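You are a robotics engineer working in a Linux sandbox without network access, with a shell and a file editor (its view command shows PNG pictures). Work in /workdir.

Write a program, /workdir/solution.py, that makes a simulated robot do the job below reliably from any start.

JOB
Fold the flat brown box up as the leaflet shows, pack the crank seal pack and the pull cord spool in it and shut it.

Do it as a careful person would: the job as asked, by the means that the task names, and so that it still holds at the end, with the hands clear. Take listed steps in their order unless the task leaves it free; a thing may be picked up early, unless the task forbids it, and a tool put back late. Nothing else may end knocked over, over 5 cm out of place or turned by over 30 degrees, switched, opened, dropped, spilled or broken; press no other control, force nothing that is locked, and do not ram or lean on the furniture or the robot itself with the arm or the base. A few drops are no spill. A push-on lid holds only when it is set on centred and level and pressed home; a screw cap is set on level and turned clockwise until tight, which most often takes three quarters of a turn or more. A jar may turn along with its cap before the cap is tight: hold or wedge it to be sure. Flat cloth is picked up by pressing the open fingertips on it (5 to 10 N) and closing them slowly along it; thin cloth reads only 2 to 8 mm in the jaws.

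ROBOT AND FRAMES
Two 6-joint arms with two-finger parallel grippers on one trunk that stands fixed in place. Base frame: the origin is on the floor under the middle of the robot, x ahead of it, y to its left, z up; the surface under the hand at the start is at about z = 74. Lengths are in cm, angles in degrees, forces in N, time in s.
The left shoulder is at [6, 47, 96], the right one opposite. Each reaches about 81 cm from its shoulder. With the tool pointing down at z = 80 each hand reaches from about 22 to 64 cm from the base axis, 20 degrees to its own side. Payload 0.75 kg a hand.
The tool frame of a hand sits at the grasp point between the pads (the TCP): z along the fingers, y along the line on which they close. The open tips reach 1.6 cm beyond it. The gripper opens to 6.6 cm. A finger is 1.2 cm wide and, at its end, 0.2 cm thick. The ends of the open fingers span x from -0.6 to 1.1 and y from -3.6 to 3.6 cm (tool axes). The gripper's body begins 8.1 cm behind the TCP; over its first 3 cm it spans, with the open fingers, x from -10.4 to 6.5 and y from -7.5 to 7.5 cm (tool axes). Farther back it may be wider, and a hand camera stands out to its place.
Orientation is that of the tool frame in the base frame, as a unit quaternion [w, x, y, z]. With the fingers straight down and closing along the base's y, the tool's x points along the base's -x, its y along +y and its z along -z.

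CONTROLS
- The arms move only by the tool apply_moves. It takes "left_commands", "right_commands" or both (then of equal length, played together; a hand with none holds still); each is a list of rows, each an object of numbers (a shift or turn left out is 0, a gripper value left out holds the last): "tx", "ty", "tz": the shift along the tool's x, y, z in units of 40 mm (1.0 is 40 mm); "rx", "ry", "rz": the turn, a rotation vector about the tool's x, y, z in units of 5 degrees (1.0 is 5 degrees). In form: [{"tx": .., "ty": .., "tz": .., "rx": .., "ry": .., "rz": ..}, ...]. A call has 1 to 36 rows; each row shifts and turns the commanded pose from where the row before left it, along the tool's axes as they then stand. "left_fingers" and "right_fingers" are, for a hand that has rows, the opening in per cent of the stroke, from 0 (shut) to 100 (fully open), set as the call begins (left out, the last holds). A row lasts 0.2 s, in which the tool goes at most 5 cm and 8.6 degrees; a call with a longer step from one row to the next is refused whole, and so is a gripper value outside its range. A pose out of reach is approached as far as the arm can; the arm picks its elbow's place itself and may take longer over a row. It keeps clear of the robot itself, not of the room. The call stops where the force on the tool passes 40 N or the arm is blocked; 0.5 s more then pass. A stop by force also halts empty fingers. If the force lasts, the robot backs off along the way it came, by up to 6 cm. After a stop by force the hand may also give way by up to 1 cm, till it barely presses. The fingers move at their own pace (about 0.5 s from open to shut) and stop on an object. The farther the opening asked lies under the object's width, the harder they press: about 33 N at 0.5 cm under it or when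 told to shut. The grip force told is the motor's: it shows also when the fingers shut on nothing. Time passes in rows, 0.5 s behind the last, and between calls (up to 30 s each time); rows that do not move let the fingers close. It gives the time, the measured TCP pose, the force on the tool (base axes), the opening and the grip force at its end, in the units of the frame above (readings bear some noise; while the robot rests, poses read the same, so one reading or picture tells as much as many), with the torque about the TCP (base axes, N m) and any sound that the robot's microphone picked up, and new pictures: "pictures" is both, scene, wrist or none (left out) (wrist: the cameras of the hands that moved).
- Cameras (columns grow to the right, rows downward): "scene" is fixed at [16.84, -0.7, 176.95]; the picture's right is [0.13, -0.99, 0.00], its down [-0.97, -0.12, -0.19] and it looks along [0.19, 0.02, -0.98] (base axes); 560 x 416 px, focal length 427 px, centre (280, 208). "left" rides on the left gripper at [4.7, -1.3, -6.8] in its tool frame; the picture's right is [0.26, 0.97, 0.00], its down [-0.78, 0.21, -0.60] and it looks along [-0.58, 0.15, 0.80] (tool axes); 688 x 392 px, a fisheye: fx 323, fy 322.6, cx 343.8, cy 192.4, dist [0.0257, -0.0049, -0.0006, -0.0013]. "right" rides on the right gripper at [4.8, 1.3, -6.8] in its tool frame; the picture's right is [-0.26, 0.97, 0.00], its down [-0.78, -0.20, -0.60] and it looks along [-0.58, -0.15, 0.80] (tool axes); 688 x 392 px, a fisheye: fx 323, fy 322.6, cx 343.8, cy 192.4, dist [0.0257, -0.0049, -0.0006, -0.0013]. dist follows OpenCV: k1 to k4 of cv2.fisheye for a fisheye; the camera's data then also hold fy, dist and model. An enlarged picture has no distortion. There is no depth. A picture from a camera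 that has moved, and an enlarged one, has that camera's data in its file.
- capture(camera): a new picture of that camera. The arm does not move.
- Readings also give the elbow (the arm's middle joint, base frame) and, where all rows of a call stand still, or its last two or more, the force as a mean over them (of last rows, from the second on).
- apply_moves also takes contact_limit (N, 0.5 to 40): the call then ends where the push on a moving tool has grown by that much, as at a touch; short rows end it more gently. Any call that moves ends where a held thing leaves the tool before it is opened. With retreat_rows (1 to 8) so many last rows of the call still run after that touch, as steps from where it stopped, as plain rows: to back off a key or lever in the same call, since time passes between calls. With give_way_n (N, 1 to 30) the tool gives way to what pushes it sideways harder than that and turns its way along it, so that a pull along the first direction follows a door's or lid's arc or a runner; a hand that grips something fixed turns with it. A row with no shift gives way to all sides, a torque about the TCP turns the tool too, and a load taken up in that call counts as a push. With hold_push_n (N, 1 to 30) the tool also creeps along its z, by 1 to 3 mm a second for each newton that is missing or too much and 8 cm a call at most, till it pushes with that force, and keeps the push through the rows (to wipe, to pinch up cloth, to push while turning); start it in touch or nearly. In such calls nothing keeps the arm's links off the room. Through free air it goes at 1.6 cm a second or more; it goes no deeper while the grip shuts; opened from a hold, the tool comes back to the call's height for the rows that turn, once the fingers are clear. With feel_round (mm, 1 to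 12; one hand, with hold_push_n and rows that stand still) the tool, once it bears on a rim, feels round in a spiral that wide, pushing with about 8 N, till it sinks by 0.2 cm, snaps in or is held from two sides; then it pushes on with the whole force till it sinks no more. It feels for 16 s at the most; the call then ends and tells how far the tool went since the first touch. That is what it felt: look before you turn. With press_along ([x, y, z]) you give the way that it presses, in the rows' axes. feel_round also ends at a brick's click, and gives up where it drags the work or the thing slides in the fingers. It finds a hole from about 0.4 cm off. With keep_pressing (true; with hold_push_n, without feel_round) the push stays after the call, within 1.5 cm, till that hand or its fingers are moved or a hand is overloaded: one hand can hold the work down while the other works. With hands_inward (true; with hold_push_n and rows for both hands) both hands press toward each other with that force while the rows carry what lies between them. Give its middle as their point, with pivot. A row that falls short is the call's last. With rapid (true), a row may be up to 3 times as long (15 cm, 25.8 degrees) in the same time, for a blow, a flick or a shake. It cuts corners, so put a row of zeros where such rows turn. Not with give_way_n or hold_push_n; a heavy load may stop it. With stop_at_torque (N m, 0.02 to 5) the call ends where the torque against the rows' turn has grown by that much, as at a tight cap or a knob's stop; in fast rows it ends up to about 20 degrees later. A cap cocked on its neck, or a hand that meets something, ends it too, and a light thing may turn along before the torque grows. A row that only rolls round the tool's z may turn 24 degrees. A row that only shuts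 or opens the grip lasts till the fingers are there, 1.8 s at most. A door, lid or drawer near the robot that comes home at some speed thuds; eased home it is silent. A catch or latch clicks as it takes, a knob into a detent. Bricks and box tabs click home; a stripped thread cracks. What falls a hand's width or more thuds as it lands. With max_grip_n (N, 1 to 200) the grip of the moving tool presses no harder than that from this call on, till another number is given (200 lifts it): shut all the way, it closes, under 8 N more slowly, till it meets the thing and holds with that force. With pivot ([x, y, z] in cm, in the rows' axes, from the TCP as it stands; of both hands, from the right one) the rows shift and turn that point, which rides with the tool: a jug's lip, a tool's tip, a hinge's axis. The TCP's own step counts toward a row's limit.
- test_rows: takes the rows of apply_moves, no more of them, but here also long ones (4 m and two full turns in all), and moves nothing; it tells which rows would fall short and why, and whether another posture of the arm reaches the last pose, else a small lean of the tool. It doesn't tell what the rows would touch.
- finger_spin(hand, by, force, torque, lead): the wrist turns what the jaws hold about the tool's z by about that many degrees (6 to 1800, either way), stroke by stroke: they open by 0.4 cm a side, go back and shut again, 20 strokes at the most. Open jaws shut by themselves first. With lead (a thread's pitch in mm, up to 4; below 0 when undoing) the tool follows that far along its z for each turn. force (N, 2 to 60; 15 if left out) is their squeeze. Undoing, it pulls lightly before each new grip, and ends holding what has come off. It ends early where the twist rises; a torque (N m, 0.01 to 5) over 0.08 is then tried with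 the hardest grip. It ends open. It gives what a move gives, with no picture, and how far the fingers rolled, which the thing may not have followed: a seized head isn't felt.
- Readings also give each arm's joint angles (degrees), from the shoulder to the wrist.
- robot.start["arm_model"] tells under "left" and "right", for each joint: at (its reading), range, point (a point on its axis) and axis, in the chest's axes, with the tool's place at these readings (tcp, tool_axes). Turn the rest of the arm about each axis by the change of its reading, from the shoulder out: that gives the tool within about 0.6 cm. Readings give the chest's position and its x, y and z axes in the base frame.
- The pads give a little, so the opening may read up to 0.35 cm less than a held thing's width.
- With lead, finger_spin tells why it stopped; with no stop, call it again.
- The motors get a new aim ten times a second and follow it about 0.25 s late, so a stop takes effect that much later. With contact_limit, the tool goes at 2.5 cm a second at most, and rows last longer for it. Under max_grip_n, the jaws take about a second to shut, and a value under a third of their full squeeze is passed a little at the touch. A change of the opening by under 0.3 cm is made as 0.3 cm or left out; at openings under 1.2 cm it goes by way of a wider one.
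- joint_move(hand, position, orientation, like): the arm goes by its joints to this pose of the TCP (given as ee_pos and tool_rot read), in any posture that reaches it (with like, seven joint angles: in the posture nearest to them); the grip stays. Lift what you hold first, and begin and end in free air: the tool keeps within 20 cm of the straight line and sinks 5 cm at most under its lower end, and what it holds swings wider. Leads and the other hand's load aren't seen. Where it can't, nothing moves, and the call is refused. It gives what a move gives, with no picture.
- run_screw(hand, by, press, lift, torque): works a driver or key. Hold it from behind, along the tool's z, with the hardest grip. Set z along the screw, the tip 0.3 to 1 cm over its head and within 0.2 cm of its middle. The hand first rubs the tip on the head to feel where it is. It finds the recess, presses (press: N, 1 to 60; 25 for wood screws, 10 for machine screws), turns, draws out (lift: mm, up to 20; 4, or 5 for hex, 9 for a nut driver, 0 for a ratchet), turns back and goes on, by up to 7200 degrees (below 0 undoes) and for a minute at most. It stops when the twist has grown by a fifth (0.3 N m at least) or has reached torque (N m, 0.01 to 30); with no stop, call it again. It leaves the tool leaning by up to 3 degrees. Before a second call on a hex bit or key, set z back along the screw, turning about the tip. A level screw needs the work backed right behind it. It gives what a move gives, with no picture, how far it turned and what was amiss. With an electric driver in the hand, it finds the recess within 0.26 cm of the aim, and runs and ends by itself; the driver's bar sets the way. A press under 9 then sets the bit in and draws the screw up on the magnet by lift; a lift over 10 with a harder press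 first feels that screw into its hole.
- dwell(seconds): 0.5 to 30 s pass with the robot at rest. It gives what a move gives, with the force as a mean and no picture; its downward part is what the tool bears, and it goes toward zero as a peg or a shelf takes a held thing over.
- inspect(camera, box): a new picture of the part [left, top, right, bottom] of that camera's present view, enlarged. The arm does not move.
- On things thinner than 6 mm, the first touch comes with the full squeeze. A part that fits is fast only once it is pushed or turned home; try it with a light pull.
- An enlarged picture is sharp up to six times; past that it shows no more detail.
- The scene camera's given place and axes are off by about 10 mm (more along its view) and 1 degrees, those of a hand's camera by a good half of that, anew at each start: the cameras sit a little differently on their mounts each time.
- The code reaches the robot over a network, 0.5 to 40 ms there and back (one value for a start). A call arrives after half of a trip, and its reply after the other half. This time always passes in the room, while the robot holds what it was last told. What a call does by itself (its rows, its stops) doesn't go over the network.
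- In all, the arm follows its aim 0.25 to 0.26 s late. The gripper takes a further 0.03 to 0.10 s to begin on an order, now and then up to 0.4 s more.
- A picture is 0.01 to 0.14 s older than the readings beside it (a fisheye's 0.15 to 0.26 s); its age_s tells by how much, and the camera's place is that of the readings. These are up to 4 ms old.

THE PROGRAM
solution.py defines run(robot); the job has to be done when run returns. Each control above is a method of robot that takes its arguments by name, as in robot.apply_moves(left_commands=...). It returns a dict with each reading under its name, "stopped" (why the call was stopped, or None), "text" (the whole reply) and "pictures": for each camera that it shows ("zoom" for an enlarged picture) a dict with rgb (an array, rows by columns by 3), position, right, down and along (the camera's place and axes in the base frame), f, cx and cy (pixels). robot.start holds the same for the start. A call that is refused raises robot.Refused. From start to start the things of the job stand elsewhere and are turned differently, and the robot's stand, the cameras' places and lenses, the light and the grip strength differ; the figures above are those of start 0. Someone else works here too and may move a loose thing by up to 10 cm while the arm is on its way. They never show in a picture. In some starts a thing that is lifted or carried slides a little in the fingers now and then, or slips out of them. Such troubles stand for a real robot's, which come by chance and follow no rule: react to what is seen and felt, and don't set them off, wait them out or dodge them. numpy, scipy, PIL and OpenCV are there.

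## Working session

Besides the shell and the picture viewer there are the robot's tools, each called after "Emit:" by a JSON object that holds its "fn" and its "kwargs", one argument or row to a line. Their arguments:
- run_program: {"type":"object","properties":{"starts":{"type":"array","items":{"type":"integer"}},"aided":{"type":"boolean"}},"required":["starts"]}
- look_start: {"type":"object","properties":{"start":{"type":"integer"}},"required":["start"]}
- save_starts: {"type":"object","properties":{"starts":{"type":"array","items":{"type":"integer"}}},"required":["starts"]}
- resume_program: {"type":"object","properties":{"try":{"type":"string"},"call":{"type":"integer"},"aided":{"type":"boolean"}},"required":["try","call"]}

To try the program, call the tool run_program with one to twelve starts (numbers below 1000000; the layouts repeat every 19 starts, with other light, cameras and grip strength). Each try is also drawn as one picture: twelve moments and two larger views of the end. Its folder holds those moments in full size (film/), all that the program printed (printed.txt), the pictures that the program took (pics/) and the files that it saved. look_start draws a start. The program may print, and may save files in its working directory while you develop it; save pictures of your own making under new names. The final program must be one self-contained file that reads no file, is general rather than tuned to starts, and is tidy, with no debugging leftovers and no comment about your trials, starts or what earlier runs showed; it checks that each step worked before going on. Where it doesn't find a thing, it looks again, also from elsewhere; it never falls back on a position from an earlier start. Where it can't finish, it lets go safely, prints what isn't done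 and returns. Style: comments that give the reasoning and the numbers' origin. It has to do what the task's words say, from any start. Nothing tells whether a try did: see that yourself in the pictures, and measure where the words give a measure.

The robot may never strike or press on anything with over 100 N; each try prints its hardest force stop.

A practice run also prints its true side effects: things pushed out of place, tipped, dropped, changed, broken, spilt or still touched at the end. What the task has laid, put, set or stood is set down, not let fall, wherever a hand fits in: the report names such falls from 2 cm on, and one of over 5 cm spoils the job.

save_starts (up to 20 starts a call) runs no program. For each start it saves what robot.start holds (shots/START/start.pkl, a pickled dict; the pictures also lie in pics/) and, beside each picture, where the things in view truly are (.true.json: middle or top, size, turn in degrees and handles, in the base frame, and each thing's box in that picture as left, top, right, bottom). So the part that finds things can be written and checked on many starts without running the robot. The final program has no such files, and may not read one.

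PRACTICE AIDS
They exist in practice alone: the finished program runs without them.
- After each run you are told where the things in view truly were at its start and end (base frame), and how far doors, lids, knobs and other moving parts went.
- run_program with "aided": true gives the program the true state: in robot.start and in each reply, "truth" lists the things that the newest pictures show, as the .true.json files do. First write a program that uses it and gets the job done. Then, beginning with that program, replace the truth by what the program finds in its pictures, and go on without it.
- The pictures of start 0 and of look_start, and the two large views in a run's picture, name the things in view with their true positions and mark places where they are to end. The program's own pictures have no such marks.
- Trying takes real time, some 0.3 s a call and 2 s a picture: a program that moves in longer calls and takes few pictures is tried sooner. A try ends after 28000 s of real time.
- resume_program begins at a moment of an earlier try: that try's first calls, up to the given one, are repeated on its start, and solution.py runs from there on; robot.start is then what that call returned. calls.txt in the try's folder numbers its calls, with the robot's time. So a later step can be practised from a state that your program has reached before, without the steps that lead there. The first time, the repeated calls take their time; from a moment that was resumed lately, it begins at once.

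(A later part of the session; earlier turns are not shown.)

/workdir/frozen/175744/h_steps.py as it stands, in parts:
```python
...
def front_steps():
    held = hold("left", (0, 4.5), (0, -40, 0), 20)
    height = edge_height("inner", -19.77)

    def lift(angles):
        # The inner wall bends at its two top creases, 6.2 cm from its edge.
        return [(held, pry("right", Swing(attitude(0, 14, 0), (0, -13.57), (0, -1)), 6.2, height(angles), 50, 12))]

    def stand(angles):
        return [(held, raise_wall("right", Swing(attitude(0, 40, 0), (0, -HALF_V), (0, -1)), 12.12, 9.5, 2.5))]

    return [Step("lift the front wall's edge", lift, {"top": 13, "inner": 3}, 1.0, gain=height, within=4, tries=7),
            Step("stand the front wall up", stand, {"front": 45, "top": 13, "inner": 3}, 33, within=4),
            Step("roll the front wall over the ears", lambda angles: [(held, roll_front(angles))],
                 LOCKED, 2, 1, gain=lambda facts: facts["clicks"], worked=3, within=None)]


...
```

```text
truly, at the start (base frame, cm): flat brown box middle [31.1, 10.9, 74.1], turned -3.0 degrees; crank seal pack middle [32.3, -23.6, 74.9], turned -144.0 degrees; flat brown box inside top [31.1, 11.1, 74.3], turned -3.0 degrees; pull cord spool middle [52.4, -24.4, 75.0], turned -159.0 degrees; flat brown box inner wall middle [30.2, -6.1, 74.1], turned to -0.0 degrees (shut 90.0, open 0.0); flat brown box back wall middle [31.7, 21.5, 74.1], turned to -0.0 degrees (shut 90.0, open 0.0); flat brown box wall top middle [30.4, -2.9, 74.1], turned to -0.0 degrees (shut 90.0, open 0.0); flat brown box right side middle [42.7, 10.3, 74.1], turned to -0.0 degrees (shut 90.0, open 0.0); flat brown box right back ear middle [43.2, 20.5, 74.1], turned to 0.0 degrees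 (shut 90.0, open 0.0); flat brown box front wall middle [30.6, 0.3, 74.1], turned to -0.0 degrees (shut 90.0, open 0.0); flat brown box left side middle [19.6, 11.5, 74.1], turned to -0.0 degrees (shut 90.0, open 0.0); flat brown box left back ear middle [20.1, 21.7, 74.1], turned to 0.0 degrees (shut 90.0, open 0.0); flat brown box right front ear middle [42.1, 0.0, 74.1], turned to -0.0 degrees (shut 90.0, open 0.0); flat brown box lid middle [32.2, 31.5, 74.1], turned to 0.0 degrees (shut 90.0, open 0.0); flat brown box left front ear middle [19.0, 1.2, 74.1], turned to -0.0 degrees (shut 90.0, open 0.0); flat brown box right lid wing middle [42.6, 31.3, 74.1], turned to 0.0 degrees (shut 90.0, open 0.0)
truly, at the end (base frame, cm): flat brown box wall top middle [42.6, -12.0, 80.0], turned to 81.9 degrees (shut 90.0, open 0.0); flat brown box front wall middle [42.7, -12.3, 77.1], turned to 89.6 degrees (shut 90.0, open 0.0); flat brown box inner wall middle [42.6, -11.7, 77.2], turned to 98.5 degrees (shut 90.0, open 0.0); flat brown box left side middle [33.4, -5.5, 77.1], turned to 90.0 degrees (shut 90.0, open 0.0); flat brown box left lid wing middle [33.8, -5.0, 77.5], turned to 91.8 degrees (shut 90.0, open 0.0); flat brown box lid middle [41.9, -4.0, 79.7], turned to 94.2 degrees (shut 90.0, open 0.0)
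truly, parts that move: flat brown box inner wall turns from 90 (shut) to 0 (open) degrees: -0 at the start, -0 to 110.1 on the way, 98.5 at the end; flat brown box back wall turns from 90 (shut) to 0 (open) degrees: -0 at the start, -1.8 to 90.4 on the way, 87.9 at the end; flat brown box wall top turns from 90 (shut) to 0 (open) degrees: -0 at the start, -0.6 to 97.1 on the way, 81.9 at the end; flat brown box right side turns from 90 (shut) to 0 (open) degrees: -0 at the start, -0 to 158.7 on the way, 90 at the end; flat brown box right back ear turns from 90 (shut) to 0 (open) degrees: 0 at the start, -70.3 to 152.5 on the way, 89.5 at the end; flat brown box front wall turns from 90 (shut) to 0 (open) degrees: -0 at the start, -0.5 to 90.8 on the way, 89.6 at the end; flat brown box left side turns from 90 (shut) to 0 (open) degrees: -0 at the start, -0 to 155.6 on the way, 90 at the end; flat brown box left back ear turns from 90 (shut) to 0 (open) degrees: 0 at the start, -60.3 to 155.4 on the way, 89.5 at the end
The box is folded, packed and shut.

start 1: the program ran to its end; ended at 1008 s after 590 calls; force stops 0; side effects: none; picture: runs/058_start1/film.png
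truly, at the start (base frame, cm): flat brown box middle [32.0, 11.5, 74.1], turned 2.0 degrees; crank seal pack middle [30.2, -30.9, 74.9], turned -1.0 degrees; flat brown box inside top [32.0, 11.6, 74.3], turned 2.0 degrees; pull cord spool middle [34.4, -18.1, 75.0], turned -73.0 degrees; flat brown box front wall middle [32.4, 0.9, 74.1], turned to -0.0 degrees (shut 90.0, open 0.0); flat brown box wall top middle [32.4, -2.3, 74.1], turned to -0.0 degrees (shut 90.0, open 0.0); flat brown box left front ear middle [20.8, 0.9, 74.1], turned to -0.0 degrees (shut 90.0, open 0.0); flat brown box left side middle [20.5, 11.1, 74.1], turned to -0.0 degrees (shut 90.0, open 0.0); flat brown box inner wall middle [32.5, -5.5, 74.1], turned to -0.0 degrees (shut 90.0, open 0.0); flat brown box right front ear middle [43.9, 1.5, 74.1], turned to -0.0 degrees (shut 90.0, open 0.0); flat brown box right side middle [43.6, 11.8, 74.1], turned to -0.0 degrees (shut 90.0, open 0.0); flat brown box back wall middle [31.7, 22.0, 74.1], turned to -0.0 degrees (shut 90.0, open 0.0); flat brown box left back ear middle [20.2, 21.4, 74.1], turned to 0.0 degrees (shut 90.0, open 0.0); flat brown box right back ear middle [43.3, 22.1, 74.1], turned to 0.0 degrees (shut 90.0, open 0.0); flat brown box lid middle [31.4, 32.1, 74.1], turned to 0.0 degrees (shut 90.0, open 0.0); flat brown box left lid wing middle [21.0, 32.1, 74.1], turned to 0.0 degrees (shut 90.0, open 0.0)
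truly, at the end (base frame, cm): flat brown box inside top [38.8, -2.8, 74.3], turned -1.0 degrees; flat brown box wall top middle [38.6, -10.3, 80.0], turned to 80.2 degrees (shut 90.0, open 0.0); flat brown box front wall middle [38.6, -10.6, 77.1], turned to 89.6 degrees (shut 90.0, open 0.0); flat brown box left back ear middle [33.2, 4.5, 77.1], turned to 89.7 degrees (shut 90.0, open 0.0); flat brown box inner wall middle [38.6, -9.9, 77.2], turned to 99.0 degrees (shut 90.0, open 0.0); flat brown box left lid wing middle [30.6, -2.4, 77.5], turned to 90.5 degrees (shut 90.0, open 0.0); flat brown box left side middle [30.1, -2.8, 77.1], turned to 89.6 degrees (shut 90.0, open 0.0); flat brown box back wall middle [38.9, 4.8, 77.1], turned to 88.0 degrees (shut 90.0, open 0.0)
truly, parts that move: flat brown box front wall turns from 90 (shut) to 0 (open) degrees: -0 at the start, -1.1 to 90.5 on the way, 89.6 at the end; flat brown box wall top turns from 90 (shut) to 0 (open) degrees: -0 at the start, -0.6 to 97.3 on the way, 80.2 at the end; flat brown box left front ear turns from 90 (shut) to 0 (open) degrees: -0 at the start, -60.2 to 155.6 on the way, 89.6 at the end; flat brown box left side turns from 90 (shut) to 0 (open) degrees: -0 at the start, -0 to 155.5 on the way, 89.6 at the end; flat brown box inner wall turns from 90 (shut) to 0 (open) degrees: -0 at the start, -0 to 108.3 on the way, 99 at the end; flat brown box right front ear turns from 90 (shut) to 0 (open) degrees: -0 at the start, -68.1 to 153.8 on the way, 89.6 at the end; flat brown box right side turns from 90 (shut) to 0 (open) degrees: -0 at the start, -0 to 158 on the way, 89.6 at the end; flat brown box back wall turns from 90 (shut) to 0 (open) degrees: -0 at the start, -0.9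 to 90.4 on the way, 88 at the end
Trouble: the right hand's grip reads 0.0 cm
The box is folded, packed and shut.

start 2: the program ran to its end; ended at 1039 s after 577 calls; force stops 0; side effects: none; picture: runs/058_start2/film.png
truly, at the start (base frame, cm): flat brown box middle [44.1, 25.6, 74.1], turned 21.0 degrees; crank seal pack middle [28.1, -4.4, 74.9], turned 32.0 degrees; flat brown box inside top [44.1, 25.7, 74.3], turned 21.0 degrees; pull cord spool middle [52.5, -3.3, 75.0], turned 89.0 degrees; flat brown box left back ear middle [29.7, 31.0, 74.1], turned to 0.0 degrees (shut 90.0, open 0.0); flat brown box left side middle [33.4, 21.4, 74.1], turned to -0.0 degrees (shut 90.0, open 0.0); flat brown box back wall middle [40.3, 35.4, 74.1], turned to -0.0 degrees (shut 90.0, open 0.0); flat brown box left lid wing middle [26.9, 41.3, 74.1], turned to 0.0 degrees (shut 90.0, open 0.0); flat brown box lid middle [36.7, 44.8, 74.1], turned to 0.0 degrees (shut 90.0, open 0.0); flat brown box left front ear middle [37.1, 11.8, 74.1], turned to -0.0 degrees (shut 90.0, open 0.0); flat brown box front wall middle [48.0, 15.7, 74.1], turned to -0.0 degrees (shut 90.0, open 0.0); flat brown box right back ear middle [51.2, 39.3, 74.1], turned to 0.0 degrees (shut 90.0, open 0.0); flat brown box right side middle [54.9, 29.7, 74.1], turned to -0.0 degrees (shut 90.0, open 0.0); flat brown box wall top middle [49.1, 12.7, 74.1], turned to -0.0 degrees (shut 90.0, open 0.0); flat brown box right lid wing middle [46.3, 48.9, 74.1], turned to 0.0 degrees (shut 90.0, open 0.0); flat brown box inner wall middle [50.3, 9.7, 74.1], turned to -0.0 degrees (shut 90.0, open 0.0)
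truly, at the end (base frame, cm): flat brown box middle [37.2, 0.5, 74.1], turned -4.0 degrees; flat brown box inside top [37.3, 0.7, 74.3], turned -4.0 degrees; flat brown box wall top middle [36.7, -6.8, 80.0], turned to 80.0 degrees (shut 90.0, open 0.0); flat brown box left back ear middle [32.1, 8.3, 77.1], turned to 89.5 degrees (shut 90.0, open 0.0); flat brown box back wall middle [37.8, 8.3, 77.1], turned to 88.0 degrees (shut 90.0, open 0.0); flat brown box front wall middle [36.7, -7.1, 77.1], turned to 89.6 degrees (shut 90.0, open 0.0); flat brown box inner wall middle [36.7, -6.4, 77.2], turned to 99.2 degrees (shut 90.0, open 0.0); flat brown box lid flap middle [36.8, -6.0, 77.0], turned to 85.7 degrees (shut 90.0, open 0.0)
truly, parts that move: flat brown box left back ear turns from 90 (shut) to 0 (open) degrees: 0 at the start, -68.3 to 155.7 on the way, 89.5 at the end; flat brown box left side turns from 90 (shut) to 0 (open) degrees: -0 at the start, -0 to 158 on the way, 89.8 at the end; flat brown box back wall turns from 90 (shut) to 0 (open) degrees: -0 at the start, -1.5 to 90.4 on the way, 88 at the end; flat brown box left lid wing turns from 90 (shut) to 0 (open) degrees: 0 at the start, 0 to 157.6 on the way, 91.5 at the end; flat brown box lid turns from 90 (shut) to 0 (open) degrees: 0 at the start, -4.4 to 94.2 on the way, 94.2 at the end; flat brown box left front ear turns from 90 (shut) to 0 (open) degrees: -0 at the start, -68.3 to 154.4 on the way, 89.6 at the end; flat brown box front wall turns from 90 (shut) to 0 (open) degrees: -0 at the start, -0.4 to 90.5 on the way, 89.6 at the end; flat brown box right back ear turns from 90 (shut) to 0 (open) degrees: 0 at the start, -68.1 to 154.8 on the way, 89.4 at the end
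The box is folded, packed and shut.

start 3: the program ran to its end; ended at 889 s after 517 calls; force stops 0; side effects: none; picture: runs/058_start3/film.png
truly, at the start (base frame, cm): flat brown box middle [30.8, 4.0, 74.1], turned 22.0 degrees; crank seal pack middle [26.7, -27.8, 74.9], turned 113.0 degrees; flat brown box inside top [30.7, 4.2, 74.3], turned 22.0 degrees; pull cord spool middle [47.9, -21.7, 75.0], turned 159.0 degrees; flat brown box right side middle [41.5, 8.4, 74.1], turned to -0.0 degrees (shut 90.0, open 0.0); flat brown box back wall middle [26.8, 13.8, 74.1], turned to -0.0 degrees (shut 90.0, open 0.0); flat brown box right back ear middle [37.6, 17.9, 74.1], turned to 0.0 degrees (shut 90.0, open 0.0); flat brown box front wall middle [34.8, -5.7, 74.1], turned to -0.0 degrees (shut 90.0, open 0.0); flat brown box right front ear middle [45.4, -1.0, 74.1], turned to -0.0 degrees (shut 90.0, open 0.0); flat brown box inner wall middle [37.3, -11.7, 74.1], turned to -0.0 degrees (shut 90.0, open 0.0); flat brown box wall top middle [36.1, -8.7, 74.1], turned to -0.0 degrees (shut 90.0, open 0.0); flat brown box left side middle [20.1, -0.4, 74.1], turned to -0.0 degrees (shut 90.0, open 0.0); flat brown box left back ear middle [16.2, 9.1, 74.1], turned to 0.0 degrees (shut 90.0, open 0.0); flat brown box lid middle [23.0, 23.1, 74.1], turned to -0.0 degrees (shut 90.0, open 0.0); flat brown box left front ear middle [24.0, -9.8, 74.1], turned to -0.0 degrees (shut 90.0, open 0.0); flat brown box right lid wing middle [32.4, 27.4, 74.1], turned to 0.0 degrees (shut 90.0, open 0.0)
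truly, at the end (base frame, cm): flat brown box middle [34.9, 0.0, 74.1], turned -11.0 degrees; flat brown box inside top [35.0, 0.2, 74.3], turned -11.0 degrees; flat brown box wall top middle [33.5, -7.2, 80.0], turned to 80.8 degrees (shut 90.0, open 0.0); flat brown box left back ear middle [30.7, 8.3, 77.1], turned to 89.5 degrees (shut 90.0, open 0.0); flat brown box front wall middle [33.5, -7.5, 77.1], turned to 89.6 degrees (shut 90.0, open 0.0); flat brown box back wall middle [36.4, 7.7, 77.1], turned to 88.0 degrees (shut 90.0, open 0.0); flat brown box inner wall middle [33.6, -6.8, 77.2], turned to 98.4 degrees (shut 90.0, open 0.0); flat brown box lid flap middle [33.7, -6.4, 77.0], turned to 85.6 degrees (shut 90.0, open 0.0)
truly, parts that move: flat brown box right side turns from 90 (shut) to 0 (open) degrees: -0 at the start, -0 to 157.5 on the way, 90 at the end; flat brown box back wall turns from 90 (shut) to 0 (open) degrees: -0 at the start, -0.6 to 90.4 on the way, 88 at the end; flat brown box right back ear turns from 90 (shut) to 0 (open) degrees: 0 at the start, -66.4 to 153.2 on the way, 89.5 at the end; flat brown box front wall turns from 90 (shut) to 0 (open) degrees: -0 at the start, -0.5 to 90.6 on the way, 89.6 at the end; flat brown box right front ear turns from 90 (shut) to 0 (open) degrees: -0 at the start, -66.4 to 154 on the way, 89.6 at the end; flat brown box inner wall turns from 90 (shut) to 0 (open) degrees: -0 at the start, -0 to 110.8 on the way, 98.4 at the end; flat brown box wall top turns from 90 (shut) to 0 (open) degrees: -0 at the start, -0.6 to 97.1 on the way, 80.8 at the end; flat brown box left side turns from 90 (shut) to 0 (open) degrees: -0 at the start, -0 to 153.3 on the way, 89.9 at the end
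The box is folded, packed and shut.

start 5: the program ran to its end; ended at 766 s after 458 calls; force stops 1, the hardest at 40 N; side effects: none; picture: runs/058_start5/film.png
truly, at the start (base frame, cm): flat brown box middle [37.3, 10.1, 74.1], turned -1.0 degrees; crank seal pack middle [42.9, -27.1, 74.9], turned 149.0 degrees; flat brown box inside top [37.3, 10.2, 74.3], turned -1.0 degrees; pull cord spool middle [41.2, -16.9, 75.0], turned -87.0 degrees; flat brown box inner wall middle [37.1, -6.9, 74.1], turned to -0.0 degrees (shut 90.0, open 0.0); flat brown box left side middle [25.7, 10.2, 74.1], turned to -0.0 degrees (shut 90.0, open 0.0); flat brown box left front ear middle [25.6, -0.1, 74.1], turned to -0.0 degrees (shut 90.0, open 0.0); flat brown box wall top middle [37.1, -3.8, 74.1], turned to -0.0 degrees (shut 90.0, open 0.0); flat brown box front wall middle [37.2, -0.5, 74.1], turned to -0.0 degrees (shut 90.0, open 0.0); flat brown box left back ear middle [25.9, 20.5, 74.1], turned to 0.0 degrees (shut 90.0, open 0.0); flat brown box back wall middle [37.4, 20.6, 74.1], turned to -0.0 degrees (shut 90.0, open 0.0); flat brown box right front ear middle [48.7, -0.3, 74.1], turned to -0.0 degrees (shut 90.0, open 0.0); flat brown box right side middle [48.8, 9.9, 74.1], turned to -0.0 degrees (shut 90.0, open 0.0); flat brown box left lid wing middle [27.1, 31.2, 74.1], turned to 0.0 degrees (shut 90.0, open 0.0); flat brown box right back ear middle [49.0, 20.2, 74.1], turned to 0.0 degrees (shut 90.0, open 0.0); flat brown box lid middle [37.5, 30.7, 74.1], turned to 0.0 degrees (shut 90.0, open 0.0)
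truly, at the end (base frame, cm): flat brown box middle [34.0, 0.0, 74.1], turned -8.0 degrees; crank seal pack middle [42.9, -27.1, 74.9], turned 149.0 degrees; flat brown box inside top [34.1, 0.1, 74.3], turned -8.0 degrees; pull cord spool middle [41.2, -16.9, 75.0], turned -87.0 degrees; flat brown box lid flap middle [38.2, 29.8, 75.4], turned to 0.6 degrees (shut 90.0, open 0.0); flat brown box left lid wing middle [26.6, 22.1, 75.0], turned to 0.4 degrees (shut 90.0, open 0.0); flat brown box lid middle [36.9, 20.4, 74.9], turned to -1.7 degrees (shut 90.0, open 0.0); flat brown box inner wall middle [32.8, -9.3, 81.2], turned to 67.4 degrees (shut 90.0, open 0.0); flat brown box wall top middle [32.5, -11.4, 79.0], turned to 21.0 degrees (shut 90.0, open 0.0); flat brown box right lid wing middle [47.2, 19.3, 75.0], turned to 0.2 degrees (shut 90.0, open 0.0); flat brown box left back ear middle [29.5, 8.1, 77.0], turned to 87.7 degrees (shut 90.0, open 0.0); flat brown box front wall middle [32.7, -9.5, 76.4], turned to 50.8 degrees (shut 90.0, open 0.0); flat brown box back wall middle [35.5, 10.4, 74.4], turned to 4.4 degrees (shut 90.0, open 0.0); flat brown box right front ear middle [38.7, -8.2, 77.1], turned to 87.8 degrees (shut 90.0, open 0.0); flat brown box left front ear middle [27.4, -6.6, 77.0], turned to 88.4 degrees (shut 90.0, open 0.0); flat brown box right back ear middle [40.7, 6.6, 77.1], turned to 86.2 degrees (shut 90.0, open 0.0)
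truly, parts that move: flat brown box inner wall turns from 90 (shut) to 0 (open) degrees: -0 at the start, -0 to 115 on the way, 67.4 at the end; flat brown box left side turns from 90 (shut) to 0 (open) degrees: -0 at the start, -0 to 156.5 on the way, 91.5 at the end; flat brown box left front ear turns from 90 (shut) to 0 (open) degrees: -0 at the start, -63.3 to 152.9 on the way, 88.4 at the end; flat brown box wall top turns from 90 (shut) to 0 (open) degrees: -0 at the start, -0.7 to 75.3 on the way, 21 at the end; flat brown box front wall turns from 90 (shut) to 0 (open) degrees: -0 at the start, -2.1 to 91.4 on the way, 50.8 at the end; flat brown box left back ear turns from 90 (shut) to 0 (open) degrees: 0 at the start, -63.2 to 155.7 on the way, 87.7 at the end; flat brown box back wall turns from 90 (shut) to 0 (open) degrees: -0 at the start, -1.4 to 22.9 on the way, 4.4 at the end; flat brown box right front ear turns from 90 (shut) to 0 (open) degrees: -0 at the start, -70.9 to 153 on the way, 87.8 at the end
Trouble: the left hand was stopped (stopped in row 5 (right hand): the force on the tool passed its limit at 40 N (the readings are from after the stop); the commanded pose is now the measured one)
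Trouble: the box does not stay where it is seen
Trouble: failed to roll the front wall over the ears
Not done: roll the front wall over the ears; lift the lid's edge; stand the back wall up; turn up the far wing; fold in the far wing; turn up the near wing; fold in the near wing; fold in the lid's flap; pack the crank seal pack; pack the pull cord spool; shut the lid

start 8: the program ran to its end; ended at 831 s after 488 calls; force stops 3, the hardest at 44 N; side effects: none; picture: runs/058_start8/film.png
truly, at the start (base frame, cm): flat brown box middle [28.1, 8.7, 74.1], turned -37.0 degrees; crank seal pack middle [34.2, -18.2, 74.9], turned -53.0 degrees; flat brown box inside top [28.2, 8.8, 74.3], turned -37.0 degrees; pull cord spool middle [47.6, -17.6, 75.0], turned 134.0 degrees; flat brown box back wall middle [34.4, 17.1, 74.1], turned to -0.0 degrees (shut 90.0, open 0.0); flat brown box right back ear middle [43.5, 10.0, 74.1], turned to 0.0 degrees (shut 90.0, open 0.0); flat brown box lid middle [40.4, 25.2, 74.1], turned to -0.0 degrees (shut 90.0, open 0.0); flat brown box right lid wing middle [48.9, 19.3, 74.1], turned to 0.0 degrees (shut 90.0, open 0.0); flat brown box right side middle [37.4, 1.8, 74.1], turned to -0.0 degrees (shut 90.0, open 0.0); flat brown box left back ear middle [24.9, 23.8, 74.1], turned to 0.0 degrees (shut 90.0, open 0.0); flat brown box left lid wing middle [32.2, 31.7, 74.1], turned to 0.0 degrees (shut 90.0, open 0.0); flat brown box lid flap middle [46.1, 32.9, 74.1], turned to 0.0 degrees (shut 90.0, open 0.0); flat brown box left side middle [18.8, 15.5, 74.1], turned to -0.0 degrees (shut 90.0, open 0.0); flat brown box front wall middle [21.8, 0.2, 74.1], turned to -0.0 degrees (shut 90.0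, open 0.0); flat brown box right front ear middle [31.2, -6.5, 74.1], turned to -0.0 degrees (shut 90.0, open 0.0); leaflet middle [68.4, 24.4, 87.3], turned -102.0 degrees
truly, at the end (base frame, cm): flat brown box middle [34.1, 4.5, 74.1], turned -8.0 degrees; crank seal pack middle [31.2, -28.5, 74.9], turned -60.0 degrees; flat brown box inside top [34.2, 4.7, 74.3], turned -8.0 degrees; pull cord spool middle [47.6, -17.6, 75.0], turned 134.0 degrees; flat brown box left back ear middle [29.5, 12.6, 77.0], turned to 88.1 degrees (shut 90.0, open 0.0); flat brown box left lid wing middle [26.6, 26.7, 74.7], turned to 0.2 degrees (shut 90.0, open 0.0); flat brown box left side middle [25.6, 5.7, 77.1], turned to 90.8 degrees (shut 90.0, open 0.0); flat brown box wall top middle [32.7, -6.6, 79.0], turned to 42.7 degrees (shut 90.0, open 0.0); flat brown box inner wall middle [33.0, -3.9, 80.3], turned to 66.5 degrees (shut 90.0, open 0.0); flat brown box left front ear middle [27.6, -2.0, 77.0], turned to 88.8 degrees (shut 90.0, open 0.0); flat brown box back wall middle [35.5, 15.0, 74.3], turned to 3.3 degrees (shut 90.0, open 0.0); flat brown box lid middle [36.8, 25.0, 74.7], turned to -1.6 degrees (shut 90.0, open 0.0); flat brown box front wall middle [32.9, -4.9, 76.4], turned to 51.4 degrees (shut 90.0, open 0.0); flat brown box right back ear middle [40.9, 11.1, 77.2], turned to 87.7 degrees (shut 90.0, open 0.0)
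truly, parts that move: flat brown box back wall turns from 90 (shut) to 0 (open) degrees: -0 at the start, -2.2 to 11.6 on the way, 3.3 at the end; flat brown box right back ear turns from 90 (shut) to 0 (open) degrees: 0 at the start, -69.6 to 152.5 on the way, 87.7 at the end; flat brown box lid turns from 90 (shut) to 0 (open) degrees: -0 at the start, -1.6 to 3.1 on the way, -1.6 at the end; flat brown box right lid wing turns from 90 (shut) to 0 (open) degrees: 0 at the start, 0 to 0.2 on the way, 0.2 at the end; flat brown box right side turns from 90 (shut) to 0 (open) degrees: -0 at the start, -0 to 158.4 on the way, 86.8 at the end; flat brown box left back ear turns from 90 (shut) to 0 (open) degrees: 0 at the start, -55.6 to 156.4 on the way, 88.1 at the end; flat brown box left lid wing turns from 90 (shut) to 0 (open) degrees: 0 at the start, 0 to 0.2 on the way, 0.2 at the end; flat brown box lid flap turns from 90 (shut) to 0 (open) degrees: 0 at the start, 0 to 0 on the way, 0 at the end
Trouble: the left hand was stopped (stopped in row 5 (right hand): the force on the tool passed its limit at 40 N (the readings are from after the stop); the commanded pose is now the measured one)
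Trouble: the right hand was stopped (stopped in row 2 (left hand): the force on the tool passed its limit at 40 N (the readings are from after the stop); the commanded pose is now the measured one)
Trouble: the right hand was stopped (stopped in row 2 (right hand): the force on the tool passed its limit at 44 N (the readings are from after the stop); the commanded pose is now the measured one)
Trouble: failed to roll the front wall over the ears
Not done: roll the front wall over the ears; lift the lid's edge; stand the back wall up; turn up the far wing; fold in the far wing; turn up the near wing; fold in the near wing; fold in the lid's flap; pack the crank seal pack; pack the pull cord spool; shut the lid

start 11: the program ran to its end; ended at 901 s after 529 calls; force stops 0; side effects: none; picture: runs/058_start11/film.png
truly, at the start (base frame, cm): flat brown box middle [35.0, 1.1, 74.1], turned 30.0 degrees; crank seal pack middle [30.7, -30.8, 74.9], turned -128.0 degrees; flat brown box inside top [34.9, 1.2, 74.3], turned 30.0 degrees; pull cord spool middle [56.2, -28.8, 75.0], turned -178.0 degrees; flat brown box left side middle [25.1, -4.8, 74.1], turned to 0.0 degrees (shut 90.0, open 0.0); flat brown box back wall middle [29.7, 10.2, 74.1], turned to -0.0 degrees (shut 90.0, open 0.0); flat brown box left back ear middle [19.9, 4.1, 74.1], turned to 0.0 degrees (shut 90.0, open 0.0); flat brown box front wall middle [40.4, -8.0, 74.1], turned to -0.0 degrees (shut 90.0, open 0.0); flat brown box left front ear middle [30.3, -13.6, 74.1], turned to -0.0 degrees (shut 90.0, open 0.0); flat brown box right side middle [45.0, 6.9, 74.1], turned to -0.0 degrees (shut 90.0, open 0.0); flat brown box wall top middle [42.0, -10.8,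 74.1], turned to -0.0 degrees (shut 90.0, open 0.0); flat brown box right back ear middle [39.8, 15.8, 74.1], turned to 0.0 degrees (shut 90.0, open 0.0); flat brown box lid middle [24.6, 18.9, 74.1], turned to -0.0 degrees (shut 90.0, open 0.0); flat brown box left lid wing middle [15.4, 13.9, 74.1], turned to 0.0 degrees (shut 90.0, open 0.0); flat brown box inner wall middle [43.7, -13.6, 74.1], turned to -0.0 degrees (shut 90.0, open 0.0); flat brown box right front ear middle [50.2, -1.9, 74.1], turned to -0.0 degrees (shut 90.0, open 0.0)
truly, at the end (base frame, cm): flat brown box inside top [38.1, -1.7, 74.3], turned -3.0 degrees; flat brown box wall top middle [37.7, -9.2, 80.0], turned to 80.3 degrees (shut 90.0, open 0.0); flat brown box front wall middle [37.7, -9.5, 77.1], turned to 89.6 degrees (shut 90.0, open 0.0); flat brown box inner wall middle [37.8, -8.8, 77.2], turned to 98.9 degrees (shut 90.0, open 0.0); flat brown box lid flap middle [37.8, -8.4, 76.8], turned to 85.2 degrees (shut 90.0, open 0.0); flat brown box left back ear middle [32.8, 5.7, 77.1], turned to 89.7 degrees (shut 90.0, open 0.0); flat brown box back wall middle [38.5, 5.9, 77.1], turned to 88.0 degrees (shut 90.0, open 0.0)
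truly, parts that move: flat brown box left side turns from 90 (shut) to 0 (open) degrees: 0 at the start, 0 to 153 on the way, 89.7 at the end; flat brown box back wall turns from 90 (shut) to 0 (open) degrees: -0 at the start, -1.4 to 90.4 on the way, 88 at the end; flat brown box left back ear turns from 90 (shut) to 0 (open) degrees: 0 at the start, -51.8 to 155.1 on the way, 89.7 at the end; flat brown box front wall turns from 90 (shut) to 0 (open) degrees: -0 at the start, -0.1 to 90.5 on the way, 89.6 at the end; flat brown box left front ear turns from 90 (shut) to 0 (open) degrees: -0 at the start, -51.8 to 156 on the way, 89.6 at the end; flat brown box right side turns from 90 (shut) to 0 (open) degrees: -0 at the start, -0 to 157.2 on the way, 89.7 at the end; flat brown box wall top turns from 90 (shut) to 0 (open) degrees: -0 at the start, -0.6 to 97.2 on the way, 80.3 at the end; flat brown box right back ear turns from 90 (shut) to 0 (open) degrees: 0 at the start, -65.5 to 153.5 on the way, 89.4 at the end
The box is folded, packed and shut.

start 12: the program ran to its end; ended at 937 s after 532 calls; force stops 1, the hardest at 44 N; side effects: none; picture: runs/058_start12/film.png
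truly, at the start (base frame, cm): flat brown box middle [38.0, 4.9, 74.1], turned 31.0 degrees; crank seal pack middle [41.0, -20.0, 74.9], turned -10.0 degrees; flat brown box inside top [37.9, 5.0, 74.3], turned 31.0 degrees; pull cord spool middle [46.1, -29.5, 75.0], turned -60.0 degrees; flat brown box left side middle [28.1, -1.1, 74.1], turned to -0.0 degrees (shut 90.0, open 0.0); flat brown box left back ear middle [22.8, 7.7, 74.1], turned to 0.0 degrees (shut 90.0, open 0.0); flat brown box back wall middle [32.5, 14.0, 74.1], turned to -0.0 degrees (shut 90.0, open 0.0); flat brown box left front ear middle [33.4, -9.9, 74.1], turned to -0.0 degrees (shut 90.0, open 0.0); flat brown box inner wall middle [46.8, -9.7, 74.1], turned to -0.0 degrees (shut 90.0, open 0.0); flat brown box front wall middle [43.4, -4.2, 74.1], turned to -0.0 degrees (shut 90.0, open 0.0); flat brown box wall top middle [45.1, -6.9, 74.1], turned to -0.0 degrees (shut 90.0, open 0.0); flat brown box left lid wing middle [18.3, 17.5, 74.1], turned to 0.0 degrees (shut 90.0, open 0.0); flat brown box lid middle [27.4, 22.6, 74.1], turned to -0.0 degrees (shut 90.0, open 0.0); flat brown box right side middle [47.9, 10.9, 74.1], turned to -0.0 degrees (shut 90.0, open 0.0); flat brown box right back ear middle [42.6, 19.6, 74.1], turned to 0.0 degrees (shut 90.0, open 0.0); flat brown box right front ear middle [53.2, 2.1, 74.1], turned to -0.0 degrees (shut 90.0, open 0.0)
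truly, at the end (base frame, cm): flat brown box inside top [34.1, -1.7, 74.3], turned -12.0 degrees; flat brown box wall top middle [32.5, -9.0, 80.0], turned to 80.2 degrees (shut 90.0, open 0.0); flat brown box front wall middle [32.5, -9.4, 77.1], turned to 89.6 degrees (shut 90.0, open 0.0); flat brown box inner wall middle [32.6, -8.7, 77.2], turned to 99.0 degrees (shut 90.0, open 0.0); flat brown box lid flap middle [32.7, -8.2, 77.0], turned to 86.0 degrees (shut 90.0, open 0.0); flat brown box left back ear middle [29.9, 6.5, 77.1], turned to 89.8 degrees (shut 90.0, open 0.0); flat brown box back wall middle [35.6, 5.8, 77.1], turned to 88.0 degrees (shut 90.0, open 0.0); flat brown box lid middle [34.2, -1.2, 79.7], turned to 93.9 degrees (shut 90.0, open 0.0)
truly, parts that move: flat brown box left side turns from 90 (shut) to 0 (open) degrees: -0 at the start, -0 to 143.1 on the way, 89.6 at the end; flat brown box left back ear turns from 90 (shut) to 0 (open) degrees: 0 at the start, -58.9 to 155.9 on the way, 89.8 at the end; flat brown box back wall turns from 90 (shut) to 0 (open) degrees: -0 at the start, -0.9 to 90.4 on the way, 88 at the end; flat brown box left front ear turns from 90 (shut) to 0 (open) degrees: -0 at the start, -18.4 to 156.1 on the way, 89.6 at the end; flat brown box inner wall turns from 90 (shut) to 0 (open) degrees: -0 at the start, -0 to 110.4 on the way, 99 at the end; flat brown box front wall turns from 90 (shut) to 0 (open) degrees: -0 at the start, -0.5 to 90.7 on the way, 89.6 at the end; flat brown box wall top turns from 90 (shut) to 0 (open) degrees: -0 at the start, -0.6 to 97.3 on the way, 80.2 at the end; flat brown box left lid wing turns from 90 (shut) to 0 (open) degrees: 0 at the start, 0 to 158.3 on the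 way, 91.3 at the end
Trouble: the right hand was stopped (stopped in row 3 (left hand): the force on the tool passed its limit at 44 N (the readings are from after the stop); the commanded pose is now the measured one)
The box is folded, packed and shut.

start 14: the program ran to its end; ended at 997 s after 565 calls; force stops 0; side effects: none; picture: runs/058_start14/film.png
truly, at the start (base frame, cm): flat brown box middle [26.8, 15.3, 74.1], turned 3.0 degrees; crank seal pack middle [44.5, -11.4, 74.9], turned 90.0 degrees; flat brown box inside top [26.8, 15.5, 74.3], turned 3.0 degrees; pull cord spool middle [51.0, 2.1, 75.0], turned 105.0 degrees; flat brown box right back ear middle [37.9, 26.1, 74.1], turned to 0.0 degrees (shut 90.0, open 0.0); flat brown box right lid wing middle [36.2, 36.8, 74.1], turned to 0.0 degrees (shut 90.0, open 0.0); flat brown box back wall middle [26.3, 25.9, 74.1], turned to -0.0 degrees (shut 90.0, open 0.0); flat brown box right side middle [38.3, 15.9, 74.1], turned to -0.0 degrees (shut 90.0, open 0.0); flat brown box inner wall middle [27.6, -1.7, 74.1], turned to -0.0 degrees (shut 90.0, open 0.0); flat brown box lid middle [25.9, 35.9, 74.1], turned to 0.0 degrees (shut 90.0, open 0.0); flat brown box wall top middle [27.4, 1.5, 74.1], turned to -0.0 degrees (shut 90.0, open 0.0); leaflet middle [62.8, 30.6, 87.3], turned -77.0 degrees; flat brown box right front ear middle [38.8, 5.6, 74.1], turned to -0.0 degrees (shut 90.0, open 0.0); flat brown box front wall middle [27.3, 4.8, 74.1], turned to -0.0 degrees (shut 90.0, open 0.0); flat brown box lid flap middle [25.4, 45.5, 74.1], turned to 0.0 degrees (shut 90.0, open 0.0); flat brown box left back ear middle [14.8, 25.1, 74.1], turned to 0.0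 degrees (shut 90.0, open 0.0)
truly, at the end (base frame, cm): flat brown box middle [34.8, -5.1, 74.1], turned -9.0 degrees; flat brown box wall top middle [33.6, -12.4, 80.0], turned to 80.0 degrees (shut 90.0, open 0.0); flat brown box left side middle [26.2, -3.7, 77.1], turned to 90.1 degrees (shut 90.0, open 0.0); flat brown box left lid wing middle [26.8, -3.4, 77.5], turned to 91.3 degrees (shut 90.0, open 0.0); flat brown box front wall middle [33.5, -12.7, 77.1], turned to 89.6 degrees (shut 90.0, open 0.0); flat brown box inner wall middle [33.6, -12.0, 77.2], turned to 99.2 degrees (shut 90.0, open 0.0); flat brown box lid flap middle [33.7, -11.6, 76.9], turned to 85.6 degrees (shut 90.0, open 0.0); flat brown box lid middle [34.9, -4.4, 79.7], turned to 94.3 degrees (shut 90.0, open 0.0); leaflet middle [62.8, 30.6, 87.3], turned -77.0 degrees; flat brown box left back ear middle [30.3, 3.0, 77.0], turned to 89.5 degrees (shut 90.0, open 0.0)
truly, parts that move: flat brown box right back ear turns from 90 (shut) to 0 (open) degrees: 0 at the start, -65.9 to 152.2 on the way, 89.4 at the end; flat brown box right lid wing turns from 90 (shut) to 0 (open) degrees: 0 at the start, 0 to 161.4 on the way, 93.2 at the end; flat brown box back wall turns from 90 (shut) to 0 (open) degrees: -0 at the start, -1.6 to 90.4 on the way, 88 at the end; flat brown box right side turns from 90 (shut) to 0 (open) degrees: -0 at the start, -0 to 157.4 on the way, 90 at the end; flat brown box inner wall turns from 90 (shut) to 0 (open) degrees: -0 at the start, -0 to 111.3 on the way, 99.2 at the end; flat brown box lid turns from 90 (shut) to 0 (open) degrees: 0 at the start, -1.5 to 94.3 on the way, 94.3 at the end; flat brown box wall top turns from 90 (shut) to 0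 (open) degrees: -0 at the start, -0.6 to 97.2 on the way, 80 at the end; flat brown box right front ear turns from 90 (shut) to 0 (open) degrees: -0 at the start, -66 to 153.6 on the way, 89.6 at the end
The box is folded, packed and shut.
```

```bash
cd /workdir
for n in 7 10 16 0 1 2 3 5 8 11 12 14; do echo "$n: $(grep RESULT runs/058_start$n/log.txt | sed -e 's/RESULT //' -e 's/ True//' -e 's/the //g' -e 's/fold in //' -e 's/lift /L/' -e 's/fold up /F/' -e "s/front wall's edge/fw/" -e "s/lid's edge/lid/" -e 's/stand /S/' -e 's/ wall up//' -e 's/roll front wall over ears/roll/' -e 's/ side//' -e 's/turn up /T/' -e 's/ front ear/F/' -e 's/ back ear/B/' -e 's/ wing/W/'| tr '\n' ';')"; done
```

```text
7: Lnear 11.4;Lnear 32.6;Fnear 88.8;Lfar 11.3;Lfar 33.7;Ffar 92.3;farF 87.4;nearF 89.7;farB 86.7;nearB 87.0;Lfw 2.2;Sfront 46.1;roll 2;Llid 2.1;Sback 36.2;TfarW 67.9;farW None 90.5;TnearW 67.3;nearW 95.2;lid's flap 56.0;shut lid 177.1;
10: Lfar 9.3;Lfar 36.3;Ffar 90.9;Lnear 12.0;Lnear 31.9;Fnear 90.3;farF 89.3;nearF 88.4;farB 86.6;nearB 87.0;Lfw 2.0;Sfront 49.7;roll 2;Llid 1.3;Sback 36.9;TfarW 66.6;farW 96.0;TnearW 67.0;nearW 91.1;lid's flap 57.6;shut lid 177.3;
16: Lfar 11.5;Lfar 35.0;Ffar 91.7;Lnear 9.6;Lnear 31.8;Fnear 92.1;farF 90.0;nearF 89.9;farB 87.5;nearB 87.0;Lfw 1.2;Sfront 47.6;roll 2;Llid 1.7;Sback 36.9;TfarW 67.2;farW 97.2;TnearW 67.5;nearW 93.5;lid's flap 57.2;shut lid 177.4;
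0: Lfar 12.3;Lfar 37.8;Ffar 92.9;Lnear 6.1;Lnear 11.6;Lnear 31.5;Fnear 90.5;farF 89.8;nearF 89.8;farB 86.3;nearB 86.7;Lfw 2.0;Sfront 45.2;roll 2;Llid 2.1;Sback 37.4;TfarW 67.1;farW 96.0;TnearW 67.6;nearW 92.8;lid's flap 57.9;shut lid 177.2;
1: Lfar 11.1;Lfar 34.2;Ffar 91.5;Lnear 10.5;Lnear 6.7;Lnear 13.4;Lnear 32.3;Fnear 91.3;farF 87.8;nearF 89.9;farB 87.0;nearB 86.9;Lfw 2.2;Sfront 45.1;roll 2;Llid 2.0;Sback 36.5;TfarW 67.8;farW 96.8;TnearW 67.8;nearW 92.2;lid's flap 57.2;shut lid 174.0;shut lid 176.7;
2: Lfar 10.6;Lfar 35.3;Ffar 92.0;Lnear 9.3;Lnear 33.2;Fnear 91.7;farF 89.5;nearF 90.0;farB 86.7;nearB 86.7;Lfw 1.2;Sfront 47.1;roll 2;Llid 2.2;Sback 36.8;TfarW 67.0;farW 95.0;TnearW 67.2;nearW 92.5;lid's flap 57.3;shut lid 170.9;shut lid 177.2;
3: Lfar 12.7;Lfar 35.1;Ffar 91.5;Lnear 11.0;Lnear 32.0;Fnear 89.5;farF 89.7;nearF 87.6;farB 86.6;nearB 86.6;Lfw 2.3;Sfront 45.0;roll 2;Llid 2.1;Sback 37.4;TfarW 67.1;farW 94.9;TnearW 67.4;nearW 89.2;nearW 97.4;lid's flap 58.1;shut lid 177.6;
5: Lfar 13.1;Lfar 36.5;Ffar 92.4;Lnear 9.6;Lnear None 6.9;Lnear 28.9;Fnear 90.8;farF 89.7;nearF 87.2;farB 85.1;nearB 86.6;Lfw 2.2;Sfront 45.6;roll 0;roll 0;roll 0;
8: Lfar 10.1;Lfar 34.9;Ffar 92.9;Lnear None 0.4;Lnear 11.3;Lnear 30.9;Fnear 89.5;farF 89.6;nearF 87.0;farB 86.1;nearB 87.0;Lfw -0.0;Lfw 0.1;Lfw 2.2;Sfront 44.8;roll None 0;roll 0;roll None 0;roll 0;
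11: Lfar 11.8;Lfar 36.1;Ffar 91.3;Lnear 11.1;Lnear 33.0;Fnear 89.6;farF 89.9;nearF 89.9;farB 86.7;nearB 86.6;Lfw 2.2;Sfront 44.9;roll 2;Llid 2.2;Sback 35.3;TfarW 67.3;farW 95.5;TnearW 66.9;nearW 93.8;lid's flap 52.9;shut lid 166.4;shut lid 176.8;
12: Lfar 10.9;Lfar 34.9;Ffar 91.0;Lnear 4.4;Lnear 11.5;Lnear 30.6;Fnear None 112.5;farF 89.9;nearF 90.0;farB 86.4;nearB 87.0;Lfw 2.2;Sfront 45.6;roll 2;Llid 2.1;Sback 37.5;TfarW 67.7;farW 97.6;TnearW 68.2;nearW 93.0;lid's flap 57.7;shut lid 177.6;
14: Lfar 10.7;Lfar 35.3;Ffar 91.6;Lnear 14.1;Lnear 32.2;Fnear 91.7;farF 89.7;nearF 89.9;farB 85.7;nearB 86.8;Lfw 2.1;Sfront 44.8;roll 2;Llid 1.4;Sback 37.3;TfarW 67.6;farW 94.8;TnearW 67.7;nearW 92.6;lid's flap 58.7;shut lid 177.2;
```

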